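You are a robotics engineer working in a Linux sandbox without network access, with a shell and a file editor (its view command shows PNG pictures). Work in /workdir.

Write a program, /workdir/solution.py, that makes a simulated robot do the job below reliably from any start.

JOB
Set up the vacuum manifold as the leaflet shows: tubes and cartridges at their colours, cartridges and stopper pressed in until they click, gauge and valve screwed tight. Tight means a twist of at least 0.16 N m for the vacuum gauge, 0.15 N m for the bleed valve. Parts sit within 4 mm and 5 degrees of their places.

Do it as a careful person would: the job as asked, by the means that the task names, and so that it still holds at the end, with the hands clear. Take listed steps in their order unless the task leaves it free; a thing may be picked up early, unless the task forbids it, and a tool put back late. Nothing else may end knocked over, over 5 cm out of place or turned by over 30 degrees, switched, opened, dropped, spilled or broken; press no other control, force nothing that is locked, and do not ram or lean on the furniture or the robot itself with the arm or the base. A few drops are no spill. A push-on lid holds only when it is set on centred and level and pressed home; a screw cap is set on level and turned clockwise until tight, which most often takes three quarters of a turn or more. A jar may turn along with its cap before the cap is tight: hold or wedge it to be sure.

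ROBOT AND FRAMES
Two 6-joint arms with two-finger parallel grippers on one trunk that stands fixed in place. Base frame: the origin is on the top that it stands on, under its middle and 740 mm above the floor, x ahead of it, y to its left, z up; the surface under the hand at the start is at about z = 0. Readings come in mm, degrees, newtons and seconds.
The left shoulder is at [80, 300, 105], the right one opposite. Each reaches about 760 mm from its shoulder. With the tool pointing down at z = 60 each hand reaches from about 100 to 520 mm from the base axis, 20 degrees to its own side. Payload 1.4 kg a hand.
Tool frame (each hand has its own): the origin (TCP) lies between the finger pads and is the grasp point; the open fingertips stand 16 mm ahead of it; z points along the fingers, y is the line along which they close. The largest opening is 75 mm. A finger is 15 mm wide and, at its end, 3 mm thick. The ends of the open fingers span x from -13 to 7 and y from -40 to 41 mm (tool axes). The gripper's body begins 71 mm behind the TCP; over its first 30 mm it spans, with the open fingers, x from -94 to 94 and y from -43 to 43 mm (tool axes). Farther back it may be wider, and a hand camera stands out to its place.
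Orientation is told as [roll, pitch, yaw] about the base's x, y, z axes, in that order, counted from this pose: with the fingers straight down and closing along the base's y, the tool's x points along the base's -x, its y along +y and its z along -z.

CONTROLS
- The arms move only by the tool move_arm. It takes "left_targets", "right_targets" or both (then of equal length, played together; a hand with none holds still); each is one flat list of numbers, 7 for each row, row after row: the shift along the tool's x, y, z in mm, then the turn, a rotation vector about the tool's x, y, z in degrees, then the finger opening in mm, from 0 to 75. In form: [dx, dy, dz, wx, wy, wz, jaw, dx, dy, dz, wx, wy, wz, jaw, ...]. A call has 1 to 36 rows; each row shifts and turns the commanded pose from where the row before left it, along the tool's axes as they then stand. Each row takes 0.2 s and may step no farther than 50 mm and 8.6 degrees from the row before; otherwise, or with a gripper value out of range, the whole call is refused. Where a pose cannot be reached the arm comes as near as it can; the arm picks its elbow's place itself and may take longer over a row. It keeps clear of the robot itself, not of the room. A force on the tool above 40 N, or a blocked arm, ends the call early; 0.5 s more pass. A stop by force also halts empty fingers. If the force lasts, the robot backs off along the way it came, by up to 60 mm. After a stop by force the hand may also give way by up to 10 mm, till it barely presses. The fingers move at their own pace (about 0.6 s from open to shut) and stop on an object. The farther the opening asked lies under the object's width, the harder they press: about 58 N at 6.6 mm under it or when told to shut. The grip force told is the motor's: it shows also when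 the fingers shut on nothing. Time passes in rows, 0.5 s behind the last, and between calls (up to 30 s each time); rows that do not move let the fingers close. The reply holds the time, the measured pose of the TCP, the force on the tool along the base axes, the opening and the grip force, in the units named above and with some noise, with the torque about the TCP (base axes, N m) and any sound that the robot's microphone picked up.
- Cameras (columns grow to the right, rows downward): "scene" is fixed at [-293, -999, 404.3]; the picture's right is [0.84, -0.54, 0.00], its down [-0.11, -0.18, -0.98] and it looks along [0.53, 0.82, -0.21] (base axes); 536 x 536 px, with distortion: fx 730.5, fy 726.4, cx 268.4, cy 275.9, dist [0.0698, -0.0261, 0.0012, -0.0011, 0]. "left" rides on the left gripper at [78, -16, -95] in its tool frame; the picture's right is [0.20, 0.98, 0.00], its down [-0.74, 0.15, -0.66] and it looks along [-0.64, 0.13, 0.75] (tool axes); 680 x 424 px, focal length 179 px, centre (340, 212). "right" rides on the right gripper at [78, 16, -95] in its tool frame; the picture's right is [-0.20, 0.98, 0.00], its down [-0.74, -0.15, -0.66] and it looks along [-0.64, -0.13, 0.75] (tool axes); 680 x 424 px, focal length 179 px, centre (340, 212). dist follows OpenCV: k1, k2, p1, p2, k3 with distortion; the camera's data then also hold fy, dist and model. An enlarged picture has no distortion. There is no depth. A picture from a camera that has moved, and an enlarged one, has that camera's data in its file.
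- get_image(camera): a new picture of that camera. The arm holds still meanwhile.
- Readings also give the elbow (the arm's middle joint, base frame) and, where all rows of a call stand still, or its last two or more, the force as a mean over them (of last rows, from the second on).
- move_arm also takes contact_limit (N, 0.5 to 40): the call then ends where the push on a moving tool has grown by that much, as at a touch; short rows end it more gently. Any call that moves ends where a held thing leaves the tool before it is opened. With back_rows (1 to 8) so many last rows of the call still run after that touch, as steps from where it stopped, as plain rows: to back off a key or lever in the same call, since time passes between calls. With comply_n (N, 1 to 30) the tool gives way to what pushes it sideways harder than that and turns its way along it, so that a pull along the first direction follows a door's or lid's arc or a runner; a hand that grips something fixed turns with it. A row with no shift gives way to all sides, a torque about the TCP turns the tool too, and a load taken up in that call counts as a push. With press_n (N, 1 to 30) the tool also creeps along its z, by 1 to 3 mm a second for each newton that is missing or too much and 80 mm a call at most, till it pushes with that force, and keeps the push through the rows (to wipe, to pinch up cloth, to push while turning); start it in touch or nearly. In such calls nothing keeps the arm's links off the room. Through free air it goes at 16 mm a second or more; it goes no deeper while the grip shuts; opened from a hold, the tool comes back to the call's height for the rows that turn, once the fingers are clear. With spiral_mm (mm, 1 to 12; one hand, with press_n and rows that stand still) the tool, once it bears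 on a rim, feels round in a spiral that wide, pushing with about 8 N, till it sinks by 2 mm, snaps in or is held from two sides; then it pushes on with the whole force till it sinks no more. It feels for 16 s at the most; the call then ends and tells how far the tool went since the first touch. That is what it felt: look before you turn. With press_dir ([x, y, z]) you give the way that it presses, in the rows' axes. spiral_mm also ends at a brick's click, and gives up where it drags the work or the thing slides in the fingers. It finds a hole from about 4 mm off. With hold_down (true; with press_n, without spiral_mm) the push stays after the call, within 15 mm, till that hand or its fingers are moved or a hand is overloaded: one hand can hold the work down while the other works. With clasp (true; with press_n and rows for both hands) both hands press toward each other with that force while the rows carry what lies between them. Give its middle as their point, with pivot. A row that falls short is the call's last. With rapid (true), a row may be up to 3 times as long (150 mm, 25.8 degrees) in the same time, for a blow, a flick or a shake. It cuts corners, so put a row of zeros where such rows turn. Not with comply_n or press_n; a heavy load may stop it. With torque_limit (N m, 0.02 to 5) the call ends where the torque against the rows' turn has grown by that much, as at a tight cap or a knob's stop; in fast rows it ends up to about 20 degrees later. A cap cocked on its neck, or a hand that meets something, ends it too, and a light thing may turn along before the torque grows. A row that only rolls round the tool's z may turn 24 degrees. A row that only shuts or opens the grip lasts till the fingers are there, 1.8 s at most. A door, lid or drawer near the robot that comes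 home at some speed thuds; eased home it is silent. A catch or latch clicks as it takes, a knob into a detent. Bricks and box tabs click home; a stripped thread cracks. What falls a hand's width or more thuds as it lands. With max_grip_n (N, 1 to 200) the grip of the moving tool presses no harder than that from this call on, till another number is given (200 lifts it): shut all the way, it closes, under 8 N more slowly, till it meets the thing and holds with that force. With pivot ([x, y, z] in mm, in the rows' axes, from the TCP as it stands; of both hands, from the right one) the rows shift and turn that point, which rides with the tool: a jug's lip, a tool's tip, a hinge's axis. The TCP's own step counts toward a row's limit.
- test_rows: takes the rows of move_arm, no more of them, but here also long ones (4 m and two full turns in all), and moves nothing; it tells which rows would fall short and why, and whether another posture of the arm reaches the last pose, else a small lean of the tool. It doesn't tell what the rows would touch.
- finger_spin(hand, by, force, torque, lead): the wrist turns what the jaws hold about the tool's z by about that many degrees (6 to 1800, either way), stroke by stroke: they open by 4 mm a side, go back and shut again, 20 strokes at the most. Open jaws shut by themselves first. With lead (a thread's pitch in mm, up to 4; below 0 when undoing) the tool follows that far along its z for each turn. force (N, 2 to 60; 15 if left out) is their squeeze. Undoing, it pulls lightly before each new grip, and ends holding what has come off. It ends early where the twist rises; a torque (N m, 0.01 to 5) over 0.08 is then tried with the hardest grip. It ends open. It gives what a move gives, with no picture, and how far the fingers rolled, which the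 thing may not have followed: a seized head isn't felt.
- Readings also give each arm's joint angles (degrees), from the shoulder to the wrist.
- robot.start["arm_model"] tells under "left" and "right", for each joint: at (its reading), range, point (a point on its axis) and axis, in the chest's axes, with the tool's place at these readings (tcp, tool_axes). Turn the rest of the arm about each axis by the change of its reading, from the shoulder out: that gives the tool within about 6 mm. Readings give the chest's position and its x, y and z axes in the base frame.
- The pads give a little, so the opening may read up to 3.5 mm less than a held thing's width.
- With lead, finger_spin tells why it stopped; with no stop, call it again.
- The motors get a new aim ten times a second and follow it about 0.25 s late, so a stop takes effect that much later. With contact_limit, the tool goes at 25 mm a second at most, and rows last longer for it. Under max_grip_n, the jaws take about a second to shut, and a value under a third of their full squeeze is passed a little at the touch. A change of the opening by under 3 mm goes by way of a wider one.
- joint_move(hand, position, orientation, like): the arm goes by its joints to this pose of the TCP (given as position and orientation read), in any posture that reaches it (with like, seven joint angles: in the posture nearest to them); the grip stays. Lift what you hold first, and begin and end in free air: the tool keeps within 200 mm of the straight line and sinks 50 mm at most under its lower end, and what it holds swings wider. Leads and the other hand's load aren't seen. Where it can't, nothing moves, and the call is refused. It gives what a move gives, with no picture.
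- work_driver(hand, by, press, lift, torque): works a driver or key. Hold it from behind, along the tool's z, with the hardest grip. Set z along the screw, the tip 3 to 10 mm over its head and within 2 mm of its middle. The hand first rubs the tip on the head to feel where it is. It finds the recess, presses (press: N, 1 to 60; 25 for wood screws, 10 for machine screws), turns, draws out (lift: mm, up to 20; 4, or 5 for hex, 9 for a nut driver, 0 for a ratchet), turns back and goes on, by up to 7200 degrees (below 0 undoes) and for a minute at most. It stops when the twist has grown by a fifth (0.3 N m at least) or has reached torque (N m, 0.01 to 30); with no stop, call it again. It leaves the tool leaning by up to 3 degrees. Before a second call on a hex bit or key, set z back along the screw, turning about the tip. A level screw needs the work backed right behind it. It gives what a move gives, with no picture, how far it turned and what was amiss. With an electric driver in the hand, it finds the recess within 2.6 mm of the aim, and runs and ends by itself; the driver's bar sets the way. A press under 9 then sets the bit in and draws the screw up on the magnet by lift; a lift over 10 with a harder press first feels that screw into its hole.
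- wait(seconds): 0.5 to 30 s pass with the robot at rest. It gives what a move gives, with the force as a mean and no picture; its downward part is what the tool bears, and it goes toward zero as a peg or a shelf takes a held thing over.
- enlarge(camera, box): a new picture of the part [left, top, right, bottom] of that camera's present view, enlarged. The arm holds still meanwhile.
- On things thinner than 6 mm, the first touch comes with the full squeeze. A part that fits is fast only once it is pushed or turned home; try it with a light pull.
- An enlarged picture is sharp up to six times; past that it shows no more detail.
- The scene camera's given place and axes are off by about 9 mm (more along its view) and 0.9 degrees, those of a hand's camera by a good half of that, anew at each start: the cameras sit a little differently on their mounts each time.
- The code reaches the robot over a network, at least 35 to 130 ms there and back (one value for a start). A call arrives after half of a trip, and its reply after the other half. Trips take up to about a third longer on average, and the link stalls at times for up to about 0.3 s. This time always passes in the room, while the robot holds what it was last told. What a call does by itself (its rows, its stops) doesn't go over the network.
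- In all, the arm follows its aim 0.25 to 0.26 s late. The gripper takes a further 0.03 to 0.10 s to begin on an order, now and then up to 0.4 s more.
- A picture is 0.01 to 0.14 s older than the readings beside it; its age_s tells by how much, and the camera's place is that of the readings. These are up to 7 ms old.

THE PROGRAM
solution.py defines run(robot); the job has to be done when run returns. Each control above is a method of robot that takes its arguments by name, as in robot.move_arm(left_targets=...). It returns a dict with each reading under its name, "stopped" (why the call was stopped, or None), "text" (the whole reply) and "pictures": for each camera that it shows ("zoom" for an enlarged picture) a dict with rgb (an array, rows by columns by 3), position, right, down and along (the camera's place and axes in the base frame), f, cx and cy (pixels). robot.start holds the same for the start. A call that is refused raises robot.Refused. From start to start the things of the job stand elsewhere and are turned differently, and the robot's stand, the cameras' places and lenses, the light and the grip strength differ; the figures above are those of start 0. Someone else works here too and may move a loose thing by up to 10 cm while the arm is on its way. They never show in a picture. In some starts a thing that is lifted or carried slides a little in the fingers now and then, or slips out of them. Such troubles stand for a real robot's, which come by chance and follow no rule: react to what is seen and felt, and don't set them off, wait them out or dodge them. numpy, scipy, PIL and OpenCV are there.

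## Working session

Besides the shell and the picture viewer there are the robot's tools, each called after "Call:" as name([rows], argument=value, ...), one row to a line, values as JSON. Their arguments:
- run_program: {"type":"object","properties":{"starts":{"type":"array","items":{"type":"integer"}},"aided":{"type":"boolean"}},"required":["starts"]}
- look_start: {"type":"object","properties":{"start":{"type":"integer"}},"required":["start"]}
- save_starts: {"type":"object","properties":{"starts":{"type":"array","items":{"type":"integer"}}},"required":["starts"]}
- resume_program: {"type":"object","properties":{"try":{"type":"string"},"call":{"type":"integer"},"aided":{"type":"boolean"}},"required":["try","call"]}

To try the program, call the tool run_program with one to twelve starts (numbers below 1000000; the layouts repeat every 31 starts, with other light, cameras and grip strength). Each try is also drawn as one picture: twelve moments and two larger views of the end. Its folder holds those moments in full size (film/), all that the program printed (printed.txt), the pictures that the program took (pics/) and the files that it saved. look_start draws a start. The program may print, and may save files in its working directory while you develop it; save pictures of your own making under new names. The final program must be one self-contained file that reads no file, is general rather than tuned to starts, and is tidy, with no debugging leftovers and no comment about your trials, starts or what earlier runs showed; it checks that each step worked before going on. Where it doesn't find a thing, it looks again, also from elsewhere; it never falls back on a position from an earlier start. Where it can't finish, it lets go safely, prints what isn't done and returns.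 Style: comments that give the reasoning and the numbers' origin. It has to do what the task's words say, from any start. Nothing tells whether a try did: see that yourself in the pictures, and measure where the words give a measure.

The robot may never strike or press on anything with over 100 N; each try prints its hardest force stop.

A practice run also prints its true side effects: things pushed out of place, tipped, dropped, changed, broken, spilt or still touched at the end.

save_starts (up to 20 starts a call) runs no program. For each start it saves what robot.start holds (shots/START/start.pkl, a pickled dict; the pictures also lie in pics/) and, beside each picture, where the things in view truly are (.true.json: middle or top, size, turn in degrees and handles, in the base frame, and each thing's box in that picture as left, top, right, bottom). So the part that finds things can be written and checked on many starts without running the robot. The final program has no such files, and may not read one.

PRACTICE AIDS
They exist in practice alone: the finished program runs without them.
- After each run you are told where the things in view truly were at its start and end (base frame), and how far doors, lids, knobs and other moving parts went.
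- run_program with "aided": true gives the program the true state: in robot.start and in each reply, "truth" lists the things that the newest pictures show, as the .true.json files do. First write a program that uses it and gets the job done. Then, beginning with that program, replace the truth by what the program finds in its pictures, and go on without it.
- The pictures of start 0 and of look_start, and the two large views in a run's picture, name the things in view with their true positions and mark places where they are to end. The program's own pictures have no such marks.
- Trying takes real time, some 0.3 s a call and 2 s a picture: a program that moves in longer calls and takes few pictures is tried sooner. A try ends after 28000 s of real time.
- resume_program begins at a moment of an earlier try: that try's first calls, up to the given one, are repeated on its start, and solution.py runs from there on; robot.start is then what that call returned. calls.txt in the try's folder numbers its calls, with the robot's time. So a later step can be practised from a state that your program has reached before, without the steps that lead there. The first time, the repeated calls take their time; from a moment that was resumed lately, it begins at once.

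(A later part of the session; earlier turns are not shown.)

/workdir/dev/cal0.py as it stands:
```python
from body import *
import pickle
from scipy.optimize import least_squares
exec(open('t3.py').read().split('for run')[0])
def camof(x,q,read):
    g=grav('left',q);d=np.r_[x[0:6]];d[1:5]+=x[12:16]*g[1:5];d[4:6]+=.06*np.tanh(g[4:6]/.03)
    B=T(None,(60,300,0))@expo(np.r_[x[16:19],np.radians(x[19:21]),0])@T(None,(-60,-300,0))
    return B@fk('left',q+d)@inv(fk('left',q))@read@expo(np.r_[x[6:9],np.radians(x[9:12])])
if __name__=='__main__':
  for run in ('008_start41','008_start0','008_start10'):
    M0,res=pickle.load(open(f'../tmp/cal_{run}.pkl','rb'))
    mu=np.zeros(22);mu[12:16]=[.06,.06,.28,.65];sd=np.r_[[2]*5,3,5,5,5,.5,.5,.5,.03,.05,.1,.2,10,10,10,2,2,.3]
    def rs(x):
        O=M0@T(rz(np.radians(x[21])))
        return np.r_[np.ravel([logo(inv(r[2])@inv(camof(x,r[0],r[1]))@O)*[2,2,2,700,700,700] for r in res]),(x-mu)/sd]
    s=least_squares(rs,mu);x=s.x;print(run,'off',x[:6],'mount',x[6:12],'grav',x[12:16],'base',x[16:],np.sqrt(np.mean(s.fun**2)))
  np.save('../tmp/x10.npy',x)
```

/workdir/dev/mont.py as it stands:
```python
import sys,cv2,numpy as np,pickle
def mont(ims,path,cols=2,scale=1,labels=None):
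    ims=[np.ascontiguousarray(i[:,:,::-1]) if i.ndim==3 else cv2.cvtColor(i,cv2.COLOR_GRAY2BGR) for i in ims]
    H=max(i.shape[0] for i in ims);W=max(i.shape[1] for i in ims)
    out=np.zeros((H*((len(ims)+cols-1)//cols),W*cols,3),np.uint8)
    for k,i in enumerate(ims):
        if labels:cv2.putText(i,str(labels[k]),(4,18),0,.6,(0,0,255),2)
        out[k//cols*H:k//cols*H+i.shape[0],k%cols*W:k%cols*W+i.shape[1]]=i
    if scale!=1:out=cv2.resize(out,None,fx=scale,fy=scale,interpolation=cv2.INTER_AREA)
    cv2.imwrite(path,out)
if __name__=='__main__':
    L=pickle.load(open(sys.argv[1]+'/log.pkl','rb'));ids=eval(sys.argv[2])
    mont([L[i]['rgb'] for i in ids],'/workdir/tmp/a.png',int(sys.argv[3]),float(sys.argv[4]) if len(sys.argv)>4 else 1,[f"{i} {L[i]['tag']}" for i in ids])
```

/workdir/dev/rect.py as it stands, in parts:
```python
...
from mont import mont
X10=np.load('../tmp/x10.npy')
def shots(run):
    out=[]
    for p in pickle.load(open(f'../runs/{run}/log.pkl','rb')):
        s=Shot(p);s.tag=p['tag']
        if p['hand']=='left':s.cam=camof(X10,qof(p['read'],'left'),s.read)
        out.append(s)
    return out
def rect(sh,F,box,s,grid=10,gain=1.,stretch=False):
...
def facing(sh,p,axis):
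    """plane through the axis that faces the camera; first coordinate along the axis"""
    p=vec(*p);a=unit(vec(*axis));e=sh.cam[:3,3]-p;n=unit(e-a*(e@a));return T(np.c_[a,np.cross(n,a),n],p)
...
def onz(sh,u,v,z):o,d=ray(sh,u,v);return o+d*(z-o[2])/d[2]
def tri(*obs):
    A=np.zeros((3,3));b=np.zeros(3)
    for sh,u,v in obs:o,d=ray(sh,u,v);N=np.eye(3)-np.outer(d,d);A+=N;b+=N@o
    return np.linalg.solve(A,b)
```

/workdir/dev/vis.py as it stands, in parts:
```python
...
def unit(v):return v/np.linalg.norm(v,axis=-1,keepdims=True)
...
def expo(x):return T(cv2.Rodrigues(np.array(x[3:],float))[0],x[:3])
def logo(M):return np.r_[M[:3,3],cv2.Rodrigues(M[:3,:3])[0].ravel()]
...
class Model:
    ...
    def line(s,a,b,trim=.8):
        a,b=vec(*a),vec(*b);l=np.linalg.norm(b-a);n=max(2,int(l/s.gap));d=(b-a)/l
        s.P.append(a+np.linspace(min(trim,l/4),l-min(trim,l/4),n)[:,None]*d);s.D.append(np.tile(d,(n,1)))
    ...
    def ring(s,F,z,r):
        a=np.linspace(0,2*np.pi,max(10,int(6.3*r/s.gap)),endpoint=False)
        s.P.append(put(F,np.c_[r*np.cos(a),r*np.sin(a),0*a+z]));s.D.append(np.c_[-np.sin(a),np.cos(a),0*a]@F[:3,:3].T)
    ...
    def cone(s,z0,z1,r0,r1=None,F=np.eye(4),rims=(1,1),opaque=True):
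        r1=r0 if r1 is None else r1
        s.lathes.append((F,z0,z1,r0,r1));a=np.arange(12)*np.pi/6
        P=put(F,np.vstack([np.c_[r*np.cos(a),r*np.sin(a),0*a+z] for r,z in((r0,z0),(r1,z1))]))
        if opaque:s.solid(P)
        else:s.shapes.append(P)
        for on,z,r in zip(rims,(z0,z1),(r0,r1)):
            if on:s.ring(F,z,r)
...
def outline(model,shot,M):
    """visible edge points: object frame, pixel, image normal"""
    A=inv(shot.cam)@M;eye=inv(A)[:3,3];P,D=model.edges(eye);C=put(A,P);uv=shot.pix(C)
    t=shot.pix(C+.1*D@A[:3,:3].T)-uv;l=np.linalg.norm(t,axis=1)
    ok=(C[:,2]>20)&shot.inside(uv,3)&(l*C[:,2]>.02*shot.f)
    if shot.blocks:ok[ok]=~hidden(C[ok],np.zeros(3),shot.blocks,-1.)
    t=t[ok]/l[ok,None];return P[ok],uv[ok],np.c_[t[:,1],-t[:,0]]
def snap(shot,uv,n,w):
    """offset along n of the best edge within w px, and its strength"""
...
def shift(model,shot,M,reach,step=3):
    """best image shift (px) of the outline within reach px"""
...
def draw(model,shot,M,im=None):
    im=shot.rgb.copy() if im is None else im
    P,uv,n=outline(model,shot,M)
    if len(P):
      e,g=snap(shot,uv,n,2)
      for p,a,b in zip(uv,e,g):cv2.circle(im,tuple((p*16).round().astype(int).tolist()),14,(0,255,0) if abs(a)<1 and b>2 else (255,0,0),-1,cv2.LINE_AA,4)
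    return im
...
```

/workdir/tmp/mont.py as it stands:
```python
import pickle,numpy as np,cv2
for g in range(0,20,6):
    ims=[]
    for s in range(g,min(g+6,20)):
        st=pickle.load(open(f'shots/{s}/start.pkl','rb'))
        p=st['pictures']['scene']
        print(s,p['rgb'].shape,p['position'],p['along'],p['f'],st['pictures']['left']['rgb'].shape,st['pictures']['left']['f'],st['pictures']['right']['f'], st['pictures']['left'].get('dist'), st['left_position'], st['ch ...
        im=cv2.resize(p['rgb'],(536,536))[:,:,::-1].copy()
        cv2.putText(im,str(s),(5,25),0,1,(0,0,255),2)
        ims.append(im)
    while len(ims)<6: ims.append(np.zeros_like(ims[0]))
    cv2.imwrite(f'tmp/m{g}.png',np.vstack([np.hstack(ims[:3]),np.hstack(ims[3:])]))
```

View /workdir/tmp/b.png

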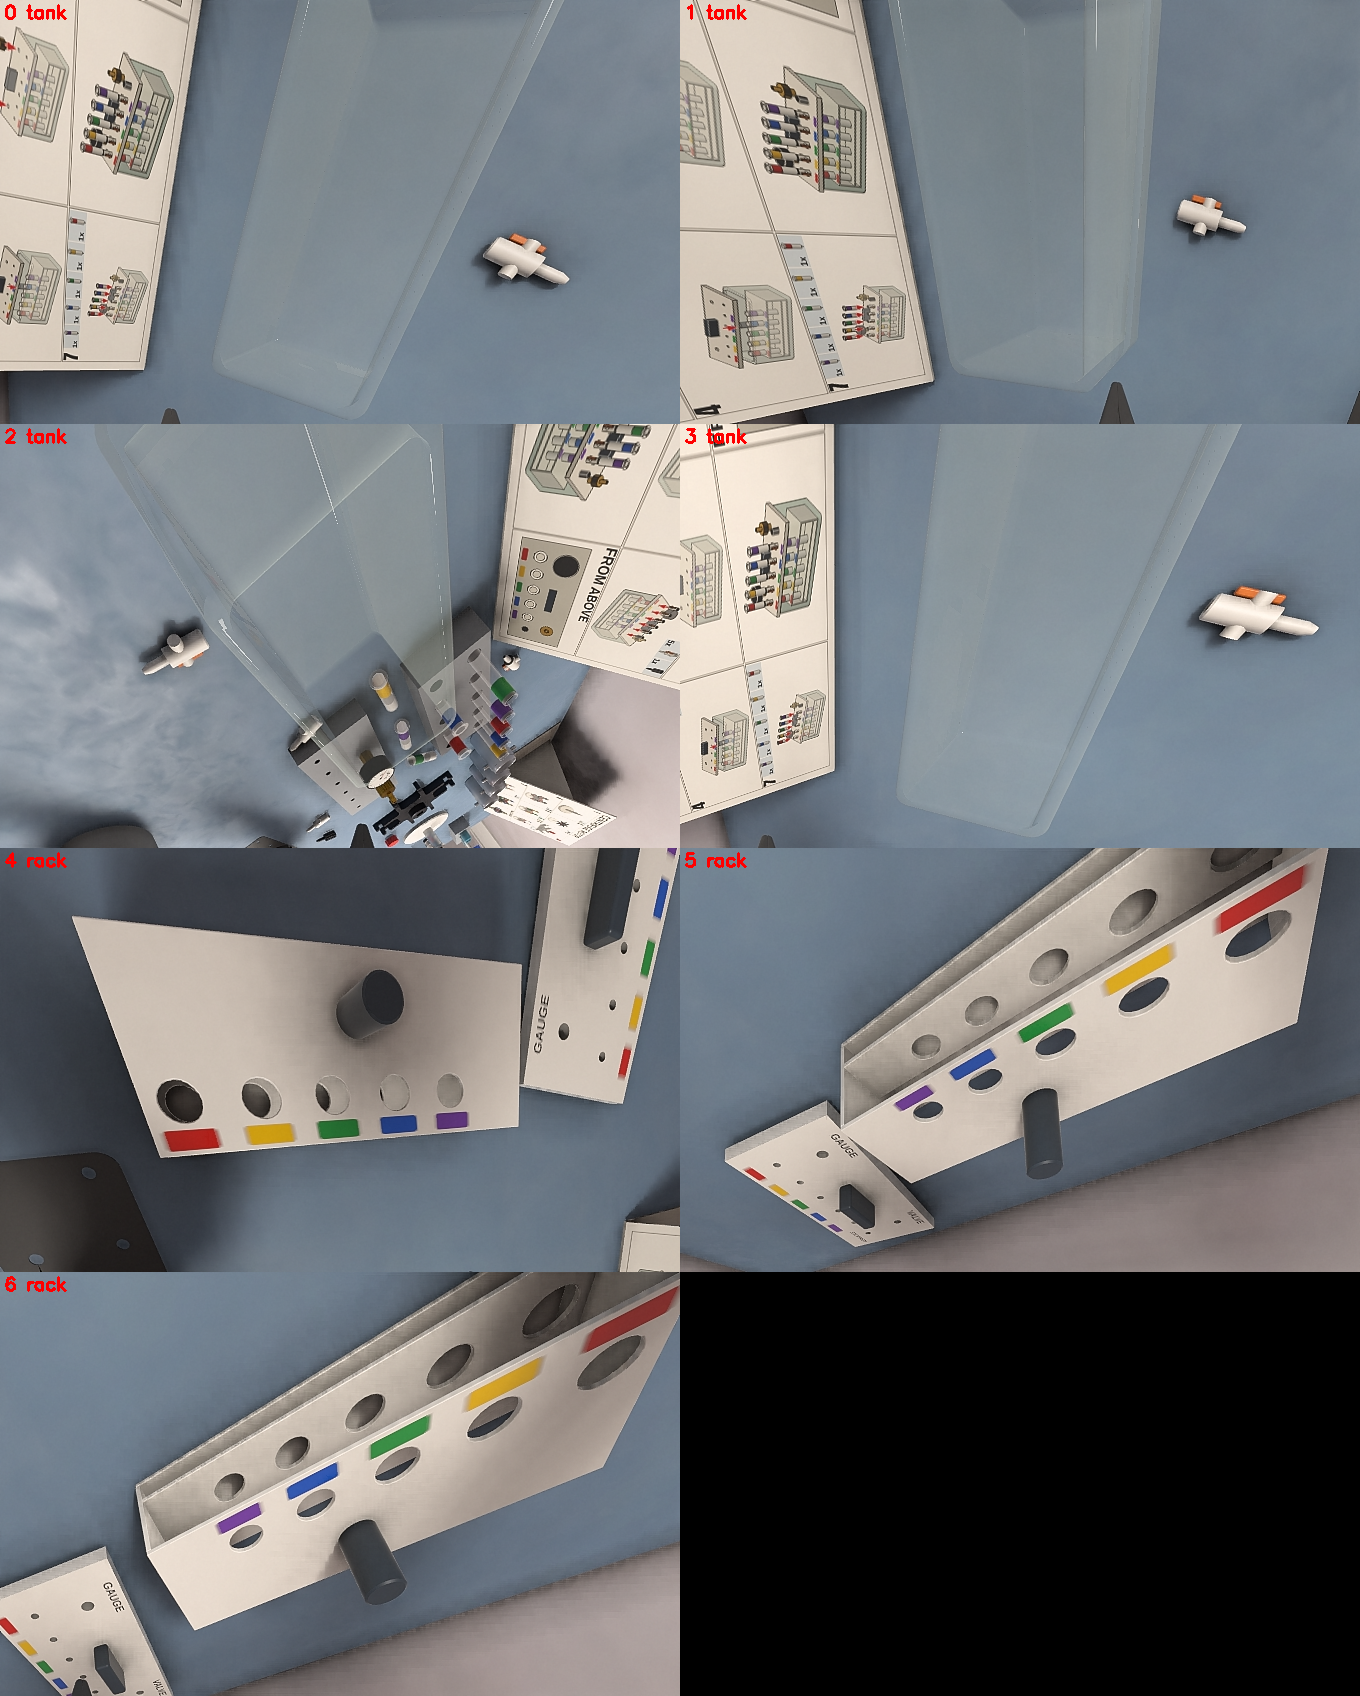

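View /workdir/tmp/c.png

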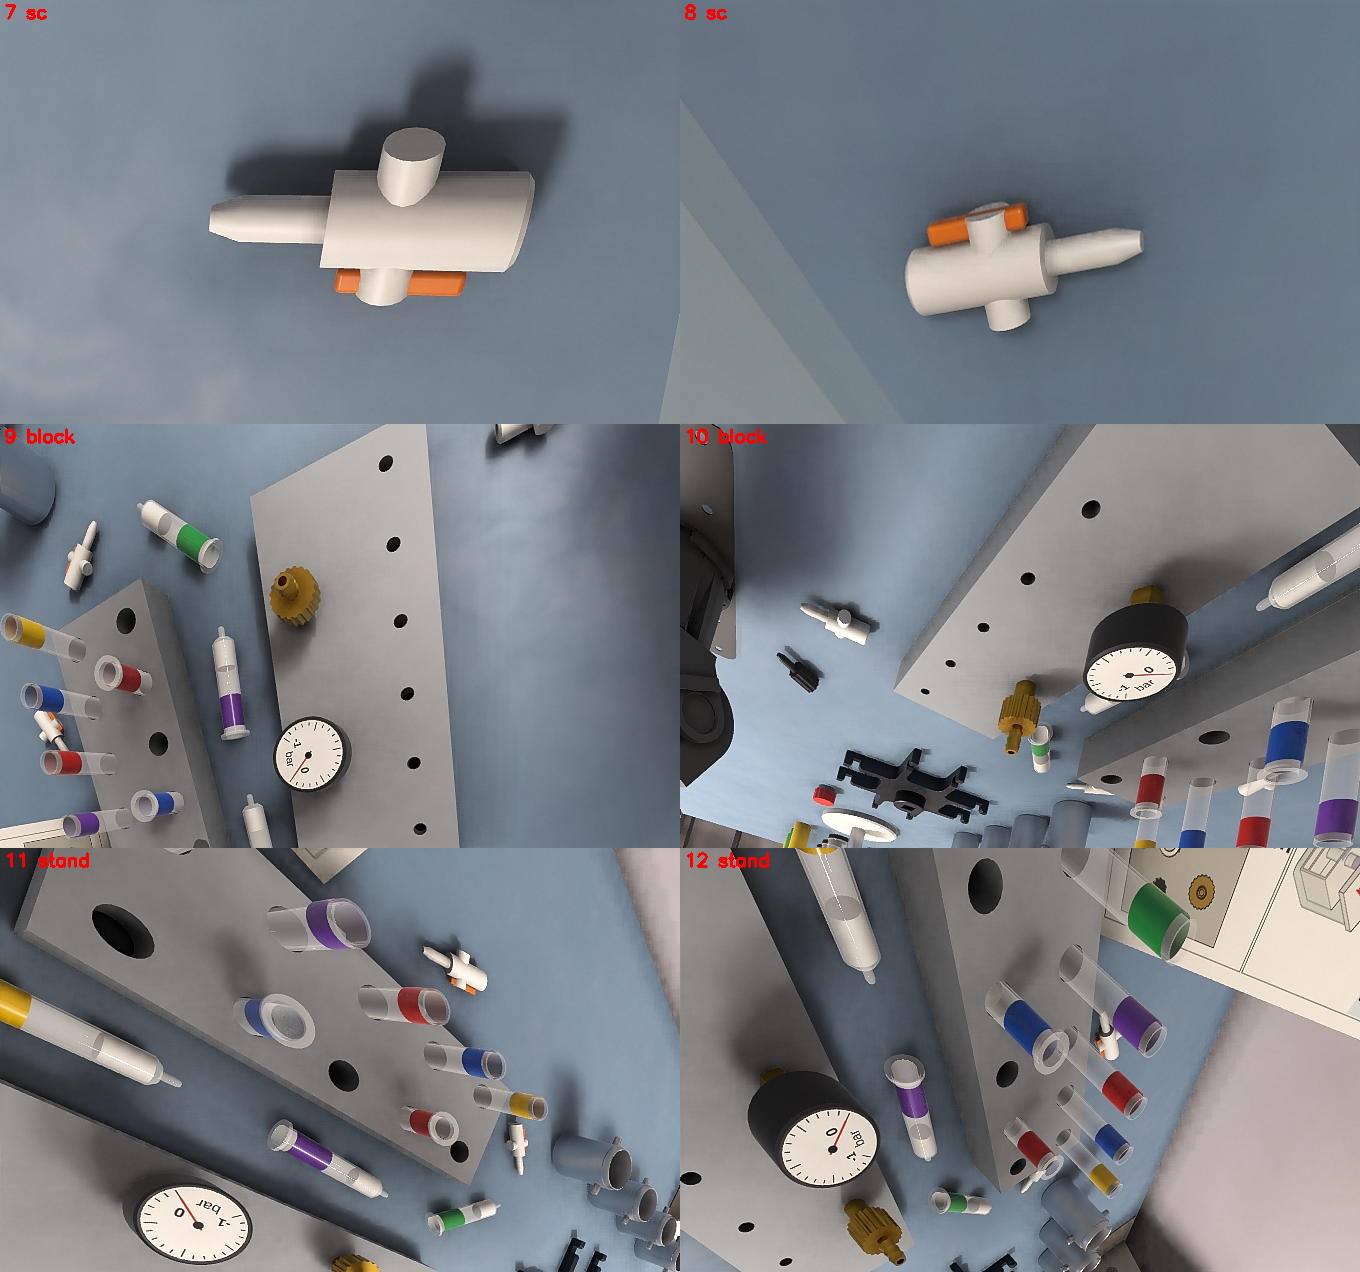

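View /workdir/tmp/a.png

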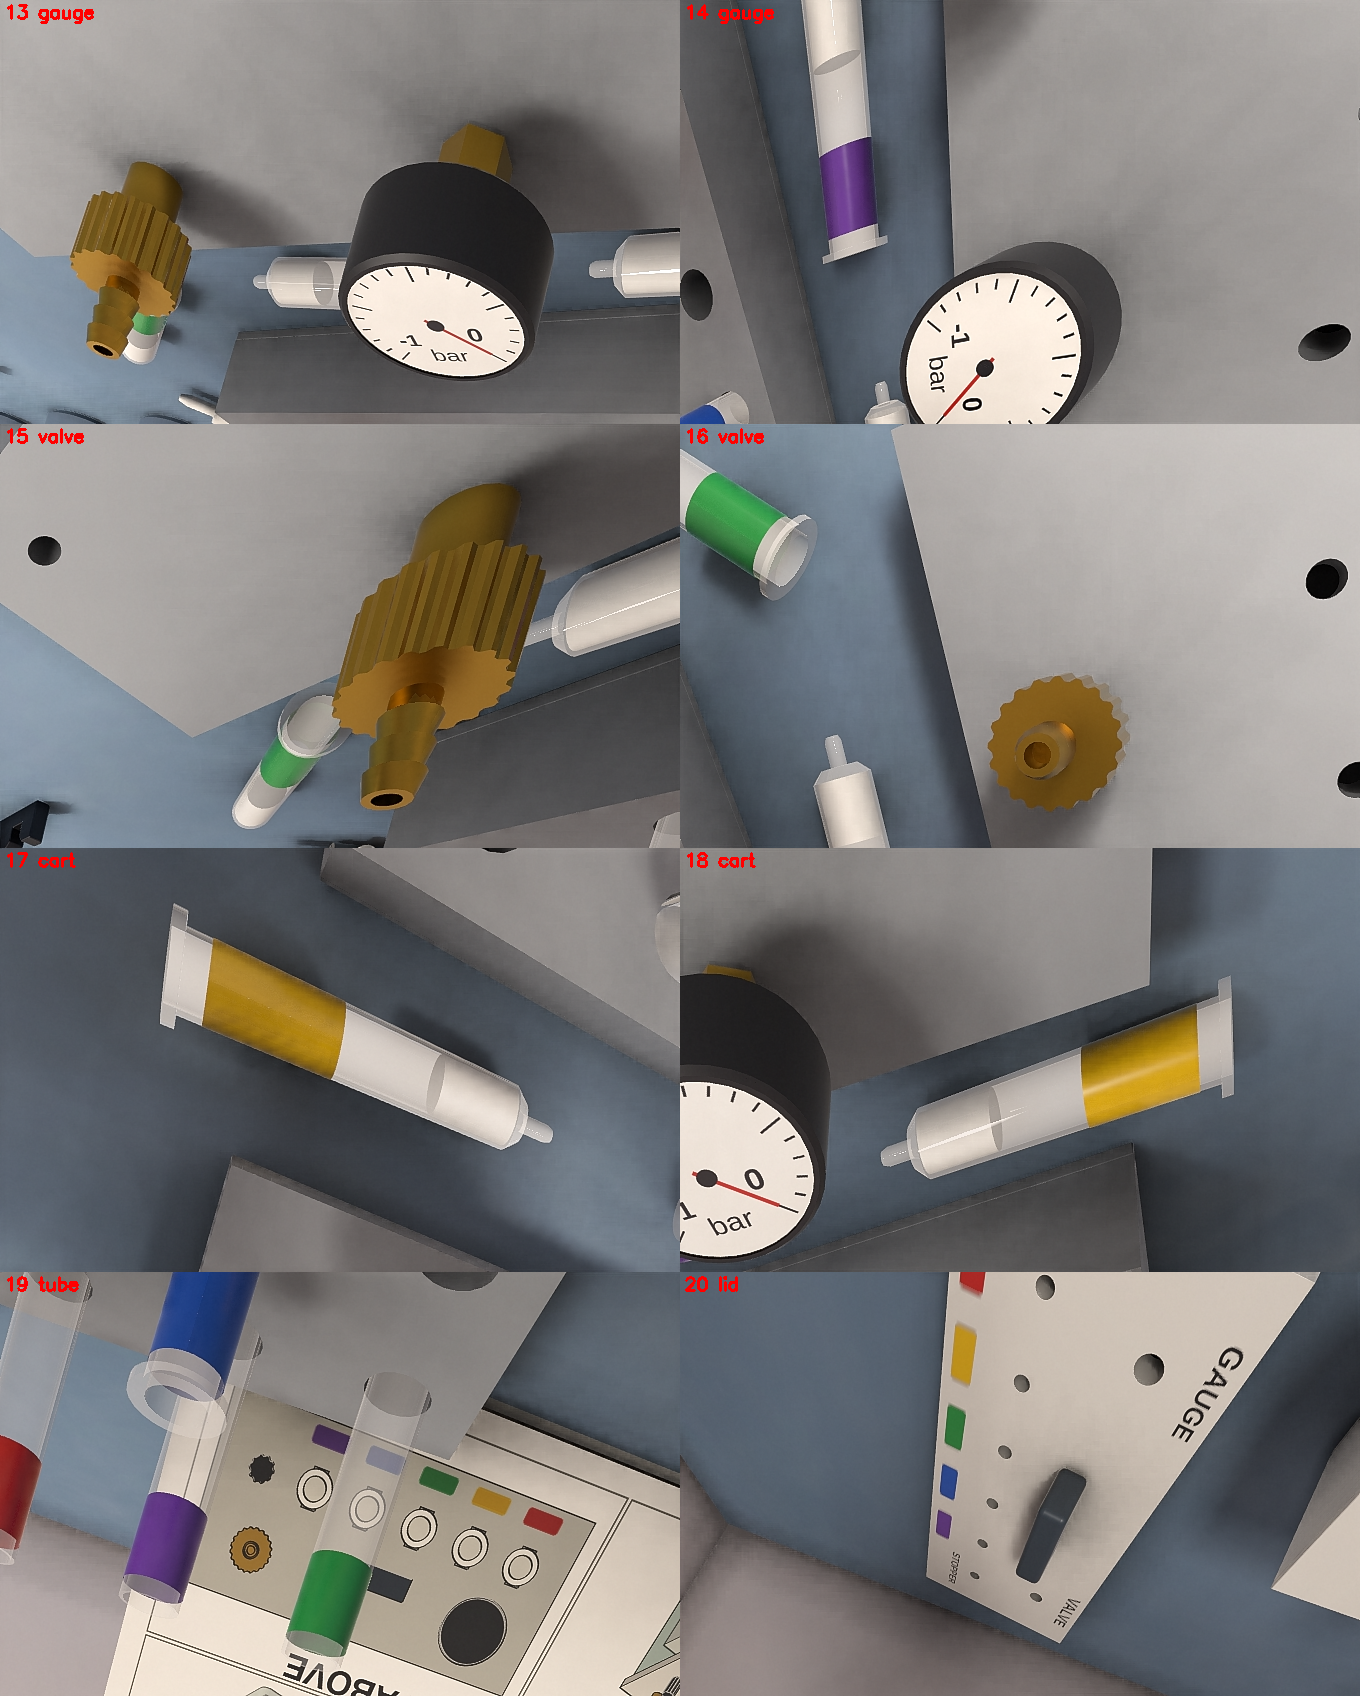

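```bash
cd /workdir/dev; cat > m1.py <<'E'
from rect import *
S=shots('010_start10')
print('rack')
for n,o in (('pf',[(4,519,279),(5,162,280),(6,147,281)]),('pb',[(4,521,116),(5,232,334),(6,194,358)]),('rb',[(4,72,68),(5,617,174),(6,603,196)]),('post',[(4,383,149),(5,364,318),(6,386,319)]),
  ('h_red',[(4,180,252),(5,578,88),(6,610,90)]),('h_pur',[(4,449,241),(5,248,262),(6,246,265)]),('mid_pur',[(5,246,198),(6,229,215)]),('mid_y',[(5,453,64),(6,449,94)]),('foot',[(5,162,195),(6,136,214)])):
    print(n,tri(*[(S[i],u,v) for i,u,v in o]))
print('gauge',tri((S[13],435,326),(S[14],305,368),(S[9],308,331),(S[10],449,251),(S[11],198,377),(S[12],153,301)))
print('valve',tri((S[13],103,349),(S[15],385,375),(S[16],357,331)))
print('block')
print(tri((S[9],250,73),(S[15],192,313),(S[13],35,256)))
for u,v in ((386,39),(393,120),(401,197),(407,270),(414,339),(420,405),(250,73),(426,0),(460,424),(298,424)):print(onz(S[9],u,v,22))
print(onz(S[10],214,266,22),onz(S[18],470,137,22))
print('stand',tri((S[9],126,197),(S[11],459,304),(S[12],338,319)),tri((S[9],158,320),(S[11],344,228),(S[12],328,226)),tri((S[11],123,83),(S[12],305,38)))
print('sc tip',tri((S[7],211,218),(S[8],461,240),(S[0],567,279),(S[3],637,207)), 'barrel',tri((S[7],414,145),(S[0],507,273)))
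print('cart',tri((S[17],552,289),(S[18],202,310)),tri((S[17],167,117),(S[18],553,188)))
print('tank',[tri(*[(S[i],u,v) for i,u,v in o]) for o in ([(0,214,368),(1,271,371),(3,218,376)],[(0,358,417),(1,408,390),(3,362,411)])])
for i in (0,1,2,3):print(S[i].cam[:3,3])
E
python3 m1.py
```

```text
rack
pf [319.38 393.96  56.59]
pb [322.07 476.31  56.67]
rb [122.46 481.29  58.13]
post [221.58 451.85  98.8 ]
h_red [135.44 421.56  56.94]
h_pur [271.56 418.1   55.88]
mid_pur [271.82 418.08  13.24]
mid_y [169.46 420.53  13.89]
foot [320.15 396.26  -5.91]
gauge [ 295.58 -132.88   62.13]
valve [ 293.13 -222.83   68.74]
block
[ 314.4  -295.53   20.67]
[ 238.32 -275.75   22.  ]
[ 239.74 -236.     22.  ]
[ 240.5  -195.84   22.  ]
[ 242.08 -156.05   22.  ]
[ 242.94 -116.26   22.  ]
[244.18 -76.38  22.  ]
[ 313.35 -295.42   22.  ]
[ 218.18 -283.54   22.  ]
[224.4  -61.35  22.  ]
[320.39 -76.51  22.  ]
[ 218.36 -290.8    22.  ] [321.39 -60.14  22.  ]
stand [ 412.98 -257.97   32.24] [ 408.14 -170.2    32.05] [402.78 -81.95  31.88]
sc tip [200.59 129.36   1.88] barrel [231.68 130.64  -4.96]
cart [ 356.98 -120.39    2.34] [351.25 -44.21   5.93]
tank [array([372.66, 217.92, 119.36]), array([275.94, 217.65, 119.06])]
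[273.63 138.59 368.55]
[210.93 139.38 310.46]
[294.88 326.95 253.21]
[273.18  29.78 379.1 ]
```

```bash
cd /workdir/dev; cat > pfit.py <<'E'
from rect import *
from scipy.spatial import cKDTree
def pfit(build,p,shs,M,fixed=(),own=(1.,.3),widths=(12,10,8,6,5,4,3,3,2,2,2),sig=3.,pre=0,show=True,floor=2):
    p=dict(p);keys=[k for k in p if k not in fixed];p0=dict(p);K=len(keys);n=len(shs);Ms=[M.copy() for _ in shs];X=np.zeros((n,6))
    if pre:
        m=build(**p)
        for i,sh in enumerate(shs):
            Ms[i]=shift(m,sh,M,pre,2)[1];X[i]=logo(inv(M)@Ms[i])
    for w in widths:
        m=build(**p);ms=[build(**{**p,k:p[k]+.05}) for k in keys];J=[];E=[];G=[]
        for i,sh in enumerate(shs):
            Mi=M@expo(X[i]);P,uv,nn=outline(m,sh,Mi)
            if not len(P):continue
            e,g=snap(sh,uv,nn,w);A=inv(sh.cam)@Mi;C=put(A,P)
            d=(np.c_[nn,-(nn*C[:,:2]).sum(1)/C[:,2]]*sh.f/C[:,2:])@A[:3,:3];j=np.zeros((len(P),K+6+6*n))
            j[:,K:K+6]=j[:,K+6+6*i:K+12+6*i]=np.c_[d,np.cross(P,d)]
            for k,m2 in enumerate(ms):
                P2=outline(m2,sh,Mi)[0];dd,ii=cKDTree(P2).query(P);j[:,k]=np.where(dd<.12,((P2[ii]-P)*d).sum(1)/.05,0)
            J.append(j);E.append(e);G.append(g)
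        J,E,G=np.vstack(J),np.concatenate(E),np.concatenate(G)
        W=np.diag(1/np.r_[[sig]*K,[10]*3,[.1]*3,([own[0]]*3+[np.radians(own[1])]*3)*n]**2);pr=np.r_[[p[k]-p0[k] for k in keys],np.zeros(6),X.ravel()];x=np.zeros(J.shape[1])
        for c in(w,.6*w,.35*w,.25*w):
            r=E-J@x;u=G**2/(G**2+4*floor**2)/(1+(r/c)**2)**2/max(1,.15*w*w)*.2;H=(J.T*u)@J+W;x=np.linalg.solve(H,(J.T*u)@E-W@pr)
        for k,v in zip(keys,x):p[k]+=v
        M=M@expo(x[K:K+6]);X+=x[K+6:].reshape(-1,6)
    sd=np.sqrt(np.diag(np.linalg.inv(H)))
    print(build.__name__,'good %.2f'%((abs(r)<1)&(G>floor)).mean(),'at',M[:3,3],Rot.from_matrix(M[:3,:3]).as_euler('xyz',degrees=True));print('  ',' '.join(f'{k}={p[k]:.2f}({s:.1f})' for k,s in zip(keys,sd)))
    m=build(**p);return p,M,[draw(m,sh,M@expo(X[i])) for i,sh in enumerate(shs)]
def axis_frame(tip,top,side=(0,0,1)):
    z=unit(vec(*top)-tip);y=unit(vec(*side)-z*(z@side));return T(np.c_[np.cross(y,z),y,z],tip)
E
cat > m2.py <<'E'
from pfit import *
S=shots('010_start10');S6=shots('006_start10')
def rack(zt,th,zm,thm,zb,wall,hy,hr,hrm,ly,lw,lh,py,pr,x0,H):
    m=Model(2.5);m.box((-100,-41,zt-th),(100,41,zt));m.box((-100+wall,-41,zm-thm),(100-wall,41,zm));m.box((-100+wall,-41,0),(100-wall,41,zb))
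    for s in(-1,1):m.box((min(s*100,s*(100-wall)),-41,0),(max(s*100,s*(100-wall)),41,zt-th))
    for k in range(5):
        x=x0+34*k;m.ring(T(None,(x,hy,0)),zt,hr);m.ring(T(None,(x,hy,0)),zm,hrm);m.rect(x,ly,lw,lh,zt,2)
    m.cone(zt,H,pr,F=T(None,(0,py,0)));return m
p,M,ims=pfit(rack,dict(zt=63,th=3,zm=20,thm=3,zb=3,wall=3,hy=-19,hr=8.6,hrm=8.6,ly=-35,lw=22,lh=9,py=15,pr=7,x0=-85,H=105),S[4:7]+S6[4:8],T(rz(np.radians(-1.5)),(221.3,436.7,-6)),fixed=('H',),pre=20)
def lid(th,hy,hl,hw,hh,skirt):
    m=Model(3.);m.box((-114,-54,-th),(114,54,0));m.gap=1.6
    for x in PORTS:m.ring(T(None,(x,-19,0)),0,3.3)
    m.ring(T(None,(-76,24,0)),0,5.25);m.ring(T(None,(76,24,0)),0,4.2)
    for x in PORTS[:5]:m.rect(x,-45.1,21.5,9.3,0,2)
    m.box((-hl,hy-hw,0),(hl,hy+hw,hh));return m
p,M,ims2=pfit(lid,dict(th=14,hy=15,hl=26,hw=7,hh=26,skirt=0),[S[20],S[5],S[6]]+S6[0:4],T(rz(np.radians(79)),(431,519,14)),pre=20,sig=6)
mont([ims[1],ims[2],ims[4],ims2[0],ims2[1],ims2[5]],'../tmp/a.png',2)
E
python3 m2.py
```

```text
rack good 0.84 at [221.35 437.16  -3.37] [ 0.09  0.11 -1.66]
   zt=60.94(0.2) th=2.49(0.1) zm=15.74(0.2) thm=0.10(0.2) zb=0.05(0.2) wall=-0.04(0.1) hy=-19.05(0.1) hr=8.59(0.1) hrm=8.33(0.4) ly=-34.26(0.1) lw=21.21(0.3) lh=8.33(0.2) py=13.93(0.2) pr=8.60(0.1) x0=-84.97(0.1)
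lid good 0.94 at [431.23 518.32  13.95] [-0.02  0.02 78.92]
   th=11.94(0.2) hy=14.92(0.1) hl=25.24(0.2) hw=6.53(0.1) hh=24.36(0.3) skirt=0.00(6.0)
```

View /workdir/tmp/a.png

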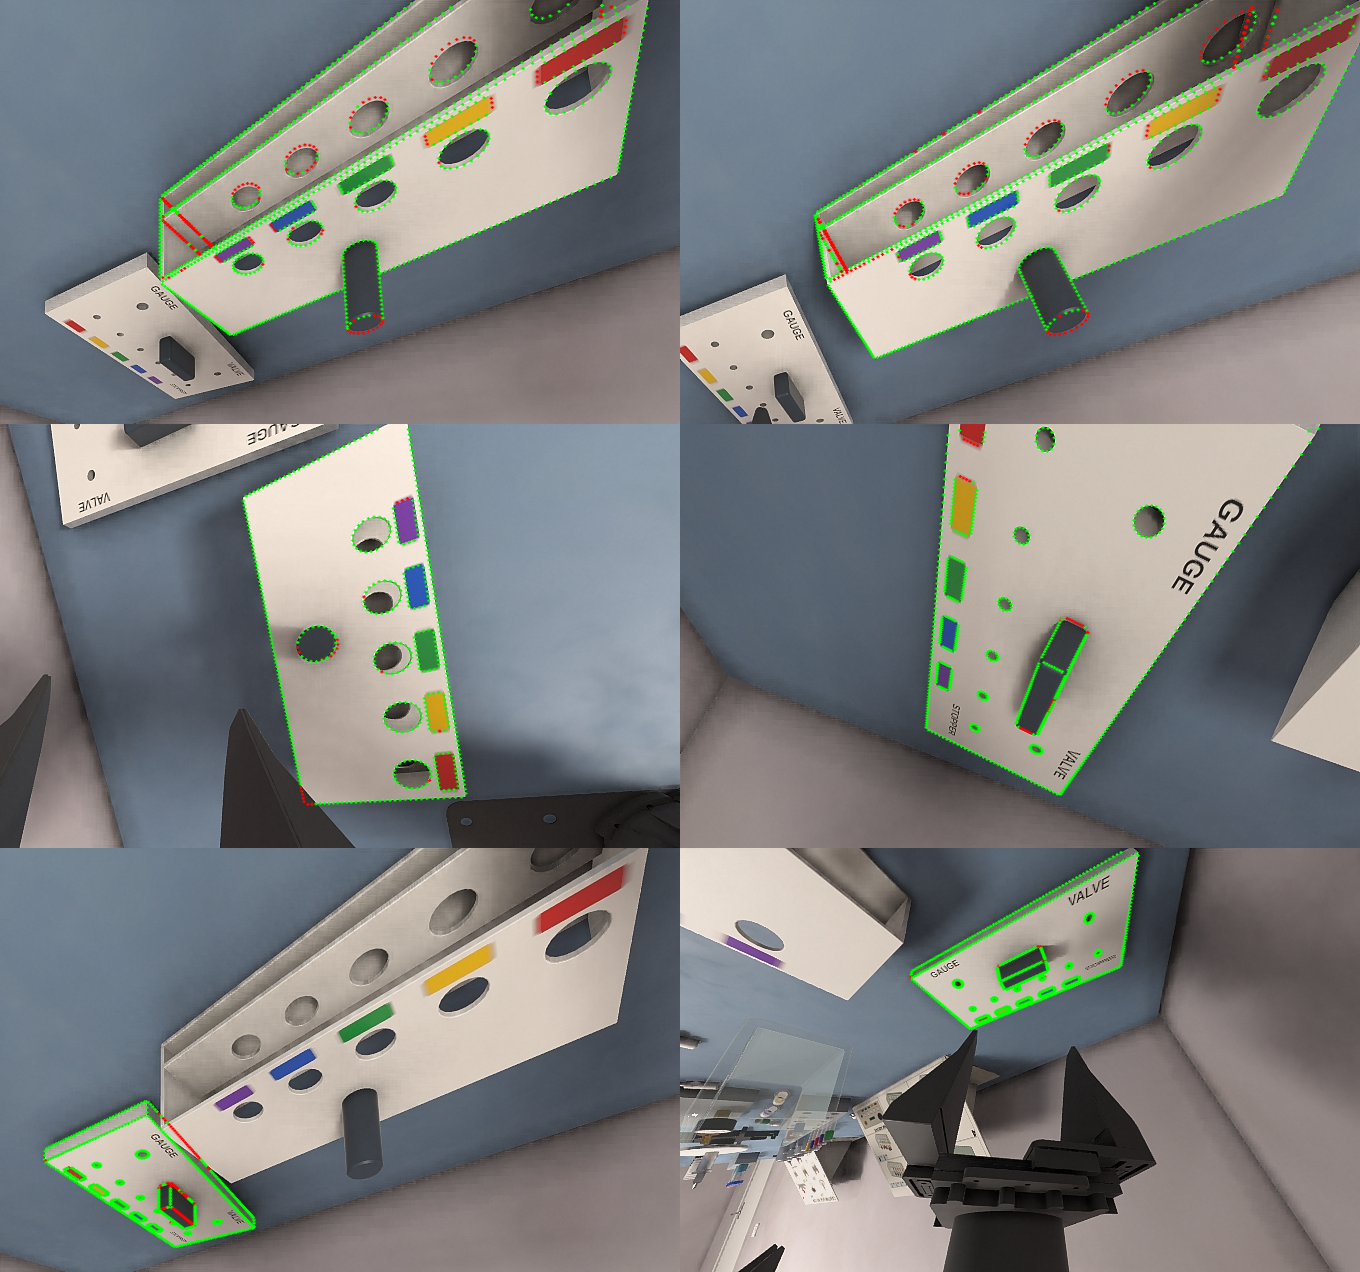

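```bash
cd /workdir/dev; sed -i "s|^X10=np.load('../tmp/x10.npy')|X10=np.load('../tmp/x10.npy');X10[18]+=5.5|" rect.py; cat > m3.py <<'E'
from pfit import *
S=shots('010_start10');S6=shots('006_start10')
def rack(zt,th,zm,zb,wall,hy,hr,hrm,ly,lw,lh,py,pr,x0,H):
    m=Model(2.5);m.box((-100,-41,zt-th),(100,41,zt));m.box((-100+wall,-41,zm-th),(100-wall,41,zm));m.box((-100+wall,-41,0),(100-wall,41,zb))
    for s in(-1,1):m.box((min(s*100,s*(100-wall)),-41,0),(max(s*100,s*(100-wall)),41,zt-th))
    for k in range(5):
        x=x0+34*k;m.ring(T(None,(x,hy,0)),zt,hr);m.ring(T(None,(x,hy,0)),zm,hrm);m.rect(x,ly,lw,lh,zt,2)
    m.cone(zt,H,pr,F=T(None,(0,py,0)));return m
p,M,ims=pfit(rack,dict(zt=63,th=2.5,zm=19.5,zb=2.5,wall=2.5,hy=-19,hr=8.6,hrm=8.6,ly=-34.3,lw=21.2,lh=8.3,py=14,pr=8.6,x0=-85,H=105),S[4:7]+S6[4:8],T(rz(np.radians(-1.66)),(221.35,437.16,0)),widths=(4,3,3,2,2,2),sig=1,pre=10)
def rrect(m,a,b,r,z):
    for s in(1,-1):m.line((-a+r,s*b,z),(a-r,s*b,z));m.line((s*a,-b+r,z),(s*a,b-r,z))
def tank(a,b,ai,bi,H,zf):
    m=Model(3);rrect(m,a,b,10,H);rrect(m,ai,bi,8,H);rrect(m,a,b,10,0);rrect(m,ai,bi,8,zf);return m
p,M,ims2=pfit(tank,dict(a=110,b=50.5,ai=104,bi=44,H=124,zf=6),S[0:4]+S6[8:12],T(rz(np.radians(-90)),(324.5,110,0)),floor=.5,widths=(8,6,5,4,3,3,2,2))
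mont([ims[1],ims[2]]+[np.clip((i.astype('f')-(90,110,125))*3+110,0,255).astype('u1') for i in ims2[:4]+ims2[4:8:2]],'../tmp/a.png',2)
E
python3 m3.py
```

```text
rack good 0.91 at [221.34 437.23   1.85] [ 0.13  0.12 -1.66]
   zt=61.18(0.2) th=2.42(0.1) zm=18.15(0.2) zb=0.25(0.2) wall=2.87(0.2) hy=-19.13(0.1) hr=8.58(0.1) hrm=8.53(0.1) ly=-34.24(0.1) lw=21.23(0.3) lh=8.32(0.2) py=14.09(0.2) pr=8.67(0.1) x0=-84.97(0.1) H=103.98(0.4)
tank good 0.64 at [324.7  111.35   2.98] [  0.58  -0.14 -90.29]
   a=107.32(0.4) b=50.29(0.2) ai=103.98(0.4) bi=43.08(0.2) H=122.07(0.6) zf=1.50(0.5)
```

View /workdir/tmp/a.png

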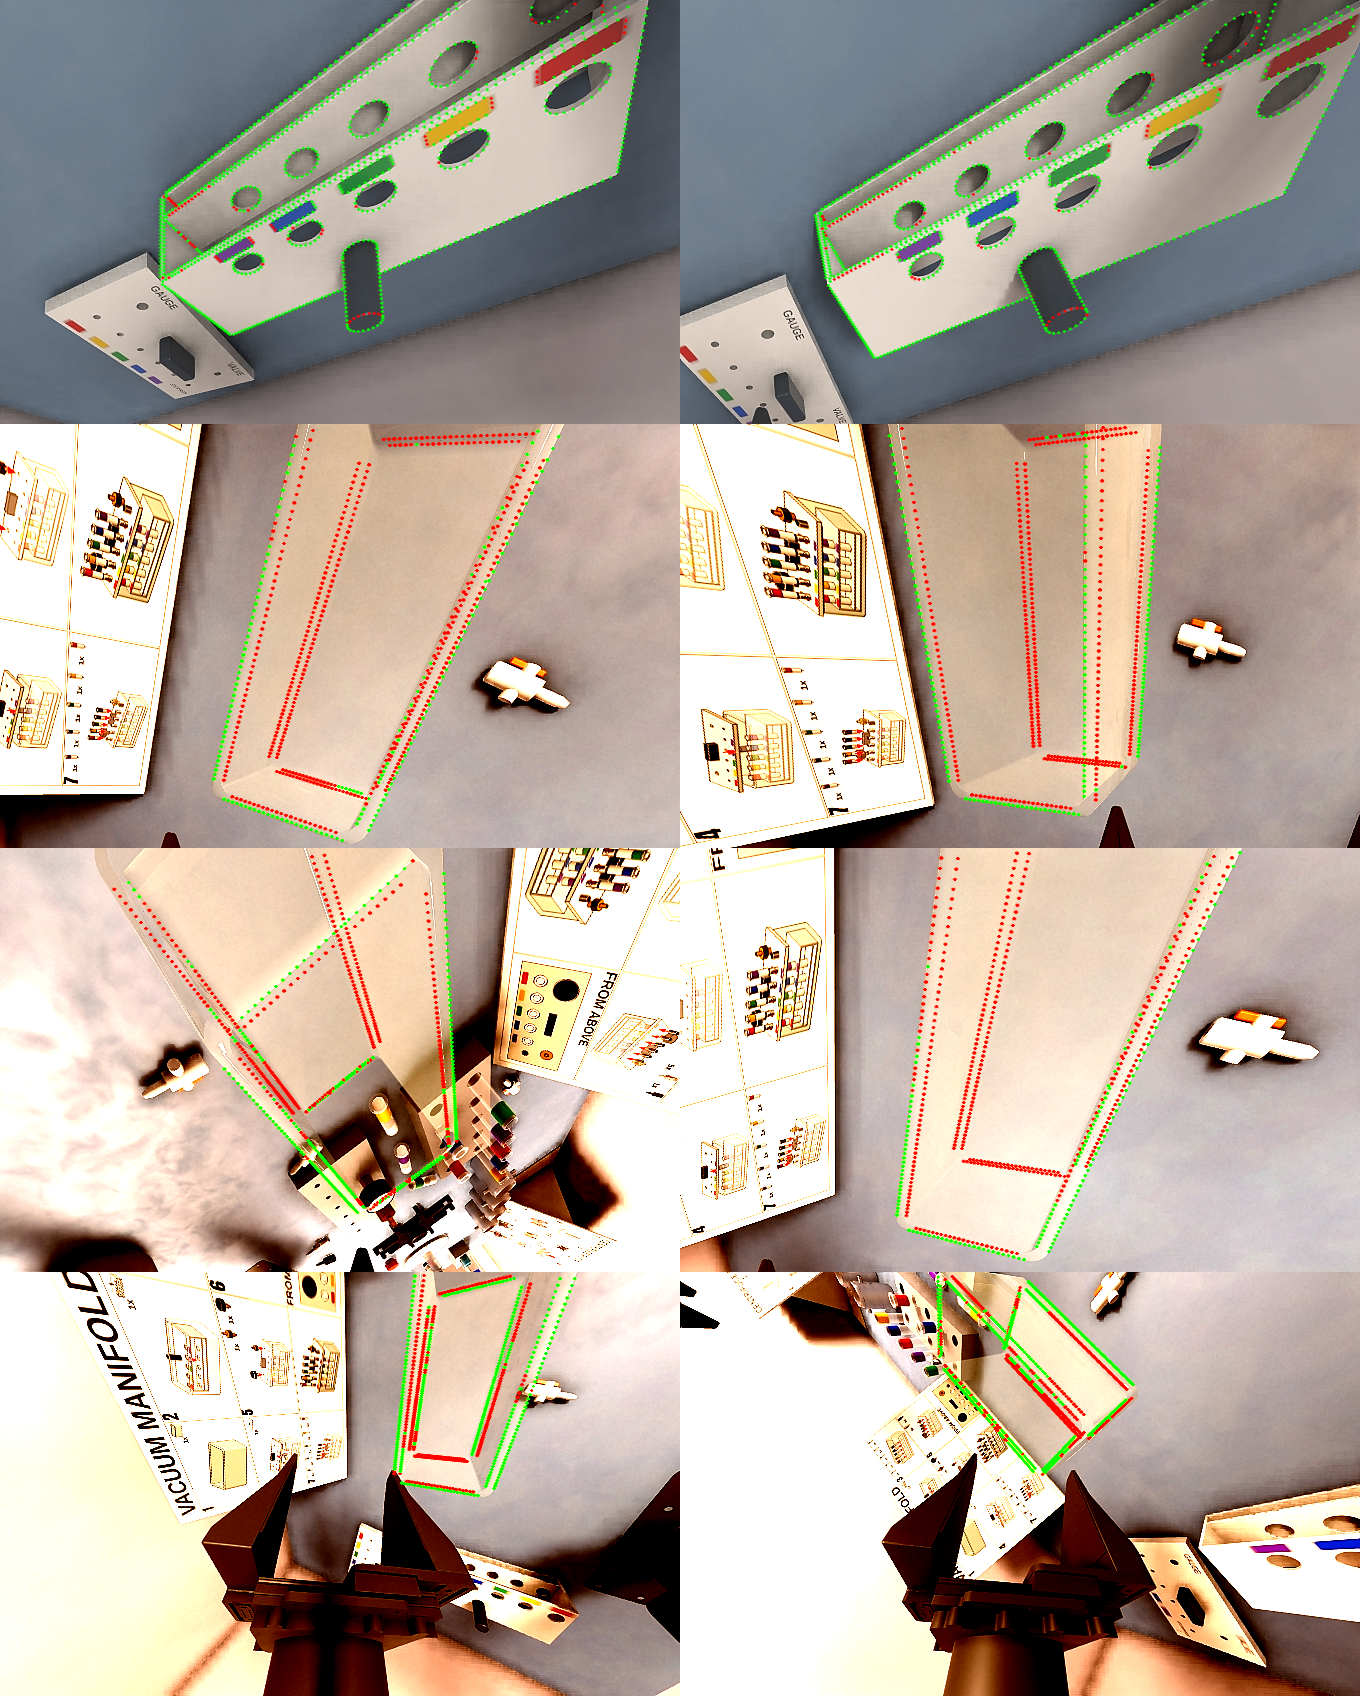

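```bash
cd /workdir/dev; cat > m4.py <<'E'
from pfit import *
S=shots('010_start10');S6=shots('006_start10')
YF=T(rx(-np.pi/2))
def stopcock(r0,z1,r1,z2,r2,rb,zc,zb,br,y0,y1,l0,l1,lw,ly0,ly1):
    m=Model(.9);m.cone(0,z1,r0,r1,rims=(1,0));m.cone(z1,z2,r1,r2,rims=(0,1));m.cone(z2,zc,rb,rims=(1,0));m.cone(zc,49,rb,rb-1,rims=(0,1))
    m.cone(y0,y1,br,F=T(None,(0,0,zb))@YF);m.box((-lw,ly0,l0),(lw,ly1,l1));return m
tip=vec(200.6,129.4,7.4);top=tip+49*vec(np.cos(np.radians(-14)),np.sin(np.radians(-14)),0)
ims=[rect(S[i],T(None,(226,123,6)),(-40,40,-25,25),8,5) for i in (7,8)]
tip=vec(357,-120.4,7.8);top=vec(351.3,-44.2,11.4)
ims+=[rect(S[i],facing(S[i],tip,top-tip),(-5,80,-25,25),8,5) for i in (17,18)]
ims+=[rect(S[13],facing(S[13],(295.6,-132.9,0),(0,0,1)),(5,90,-25,25),8,5),rect(S[15],facing(S[15],(293.1,-222.8,0),(0,0,1)),(5,90,-25,25),8,5)]
print(tri((S[19],313,380),(S[12],492,95),(S[10],0,0))if 0 else tri((S[19],313,380),(S[12],492,95)))
ims+=[rect(S[19],facing(S[19],(452,-81,0),(0,0,1)),(25,110,-25,25),8,5),rect(S[12],facing(S[12],(407,-126,0),(0,0,1)),(15,100,-25,25),8,5)]
mont(ims,'../tmp/a.png',2)
E
python3 m4.py
```

```text
[446.9  -79.66 102.52]
```

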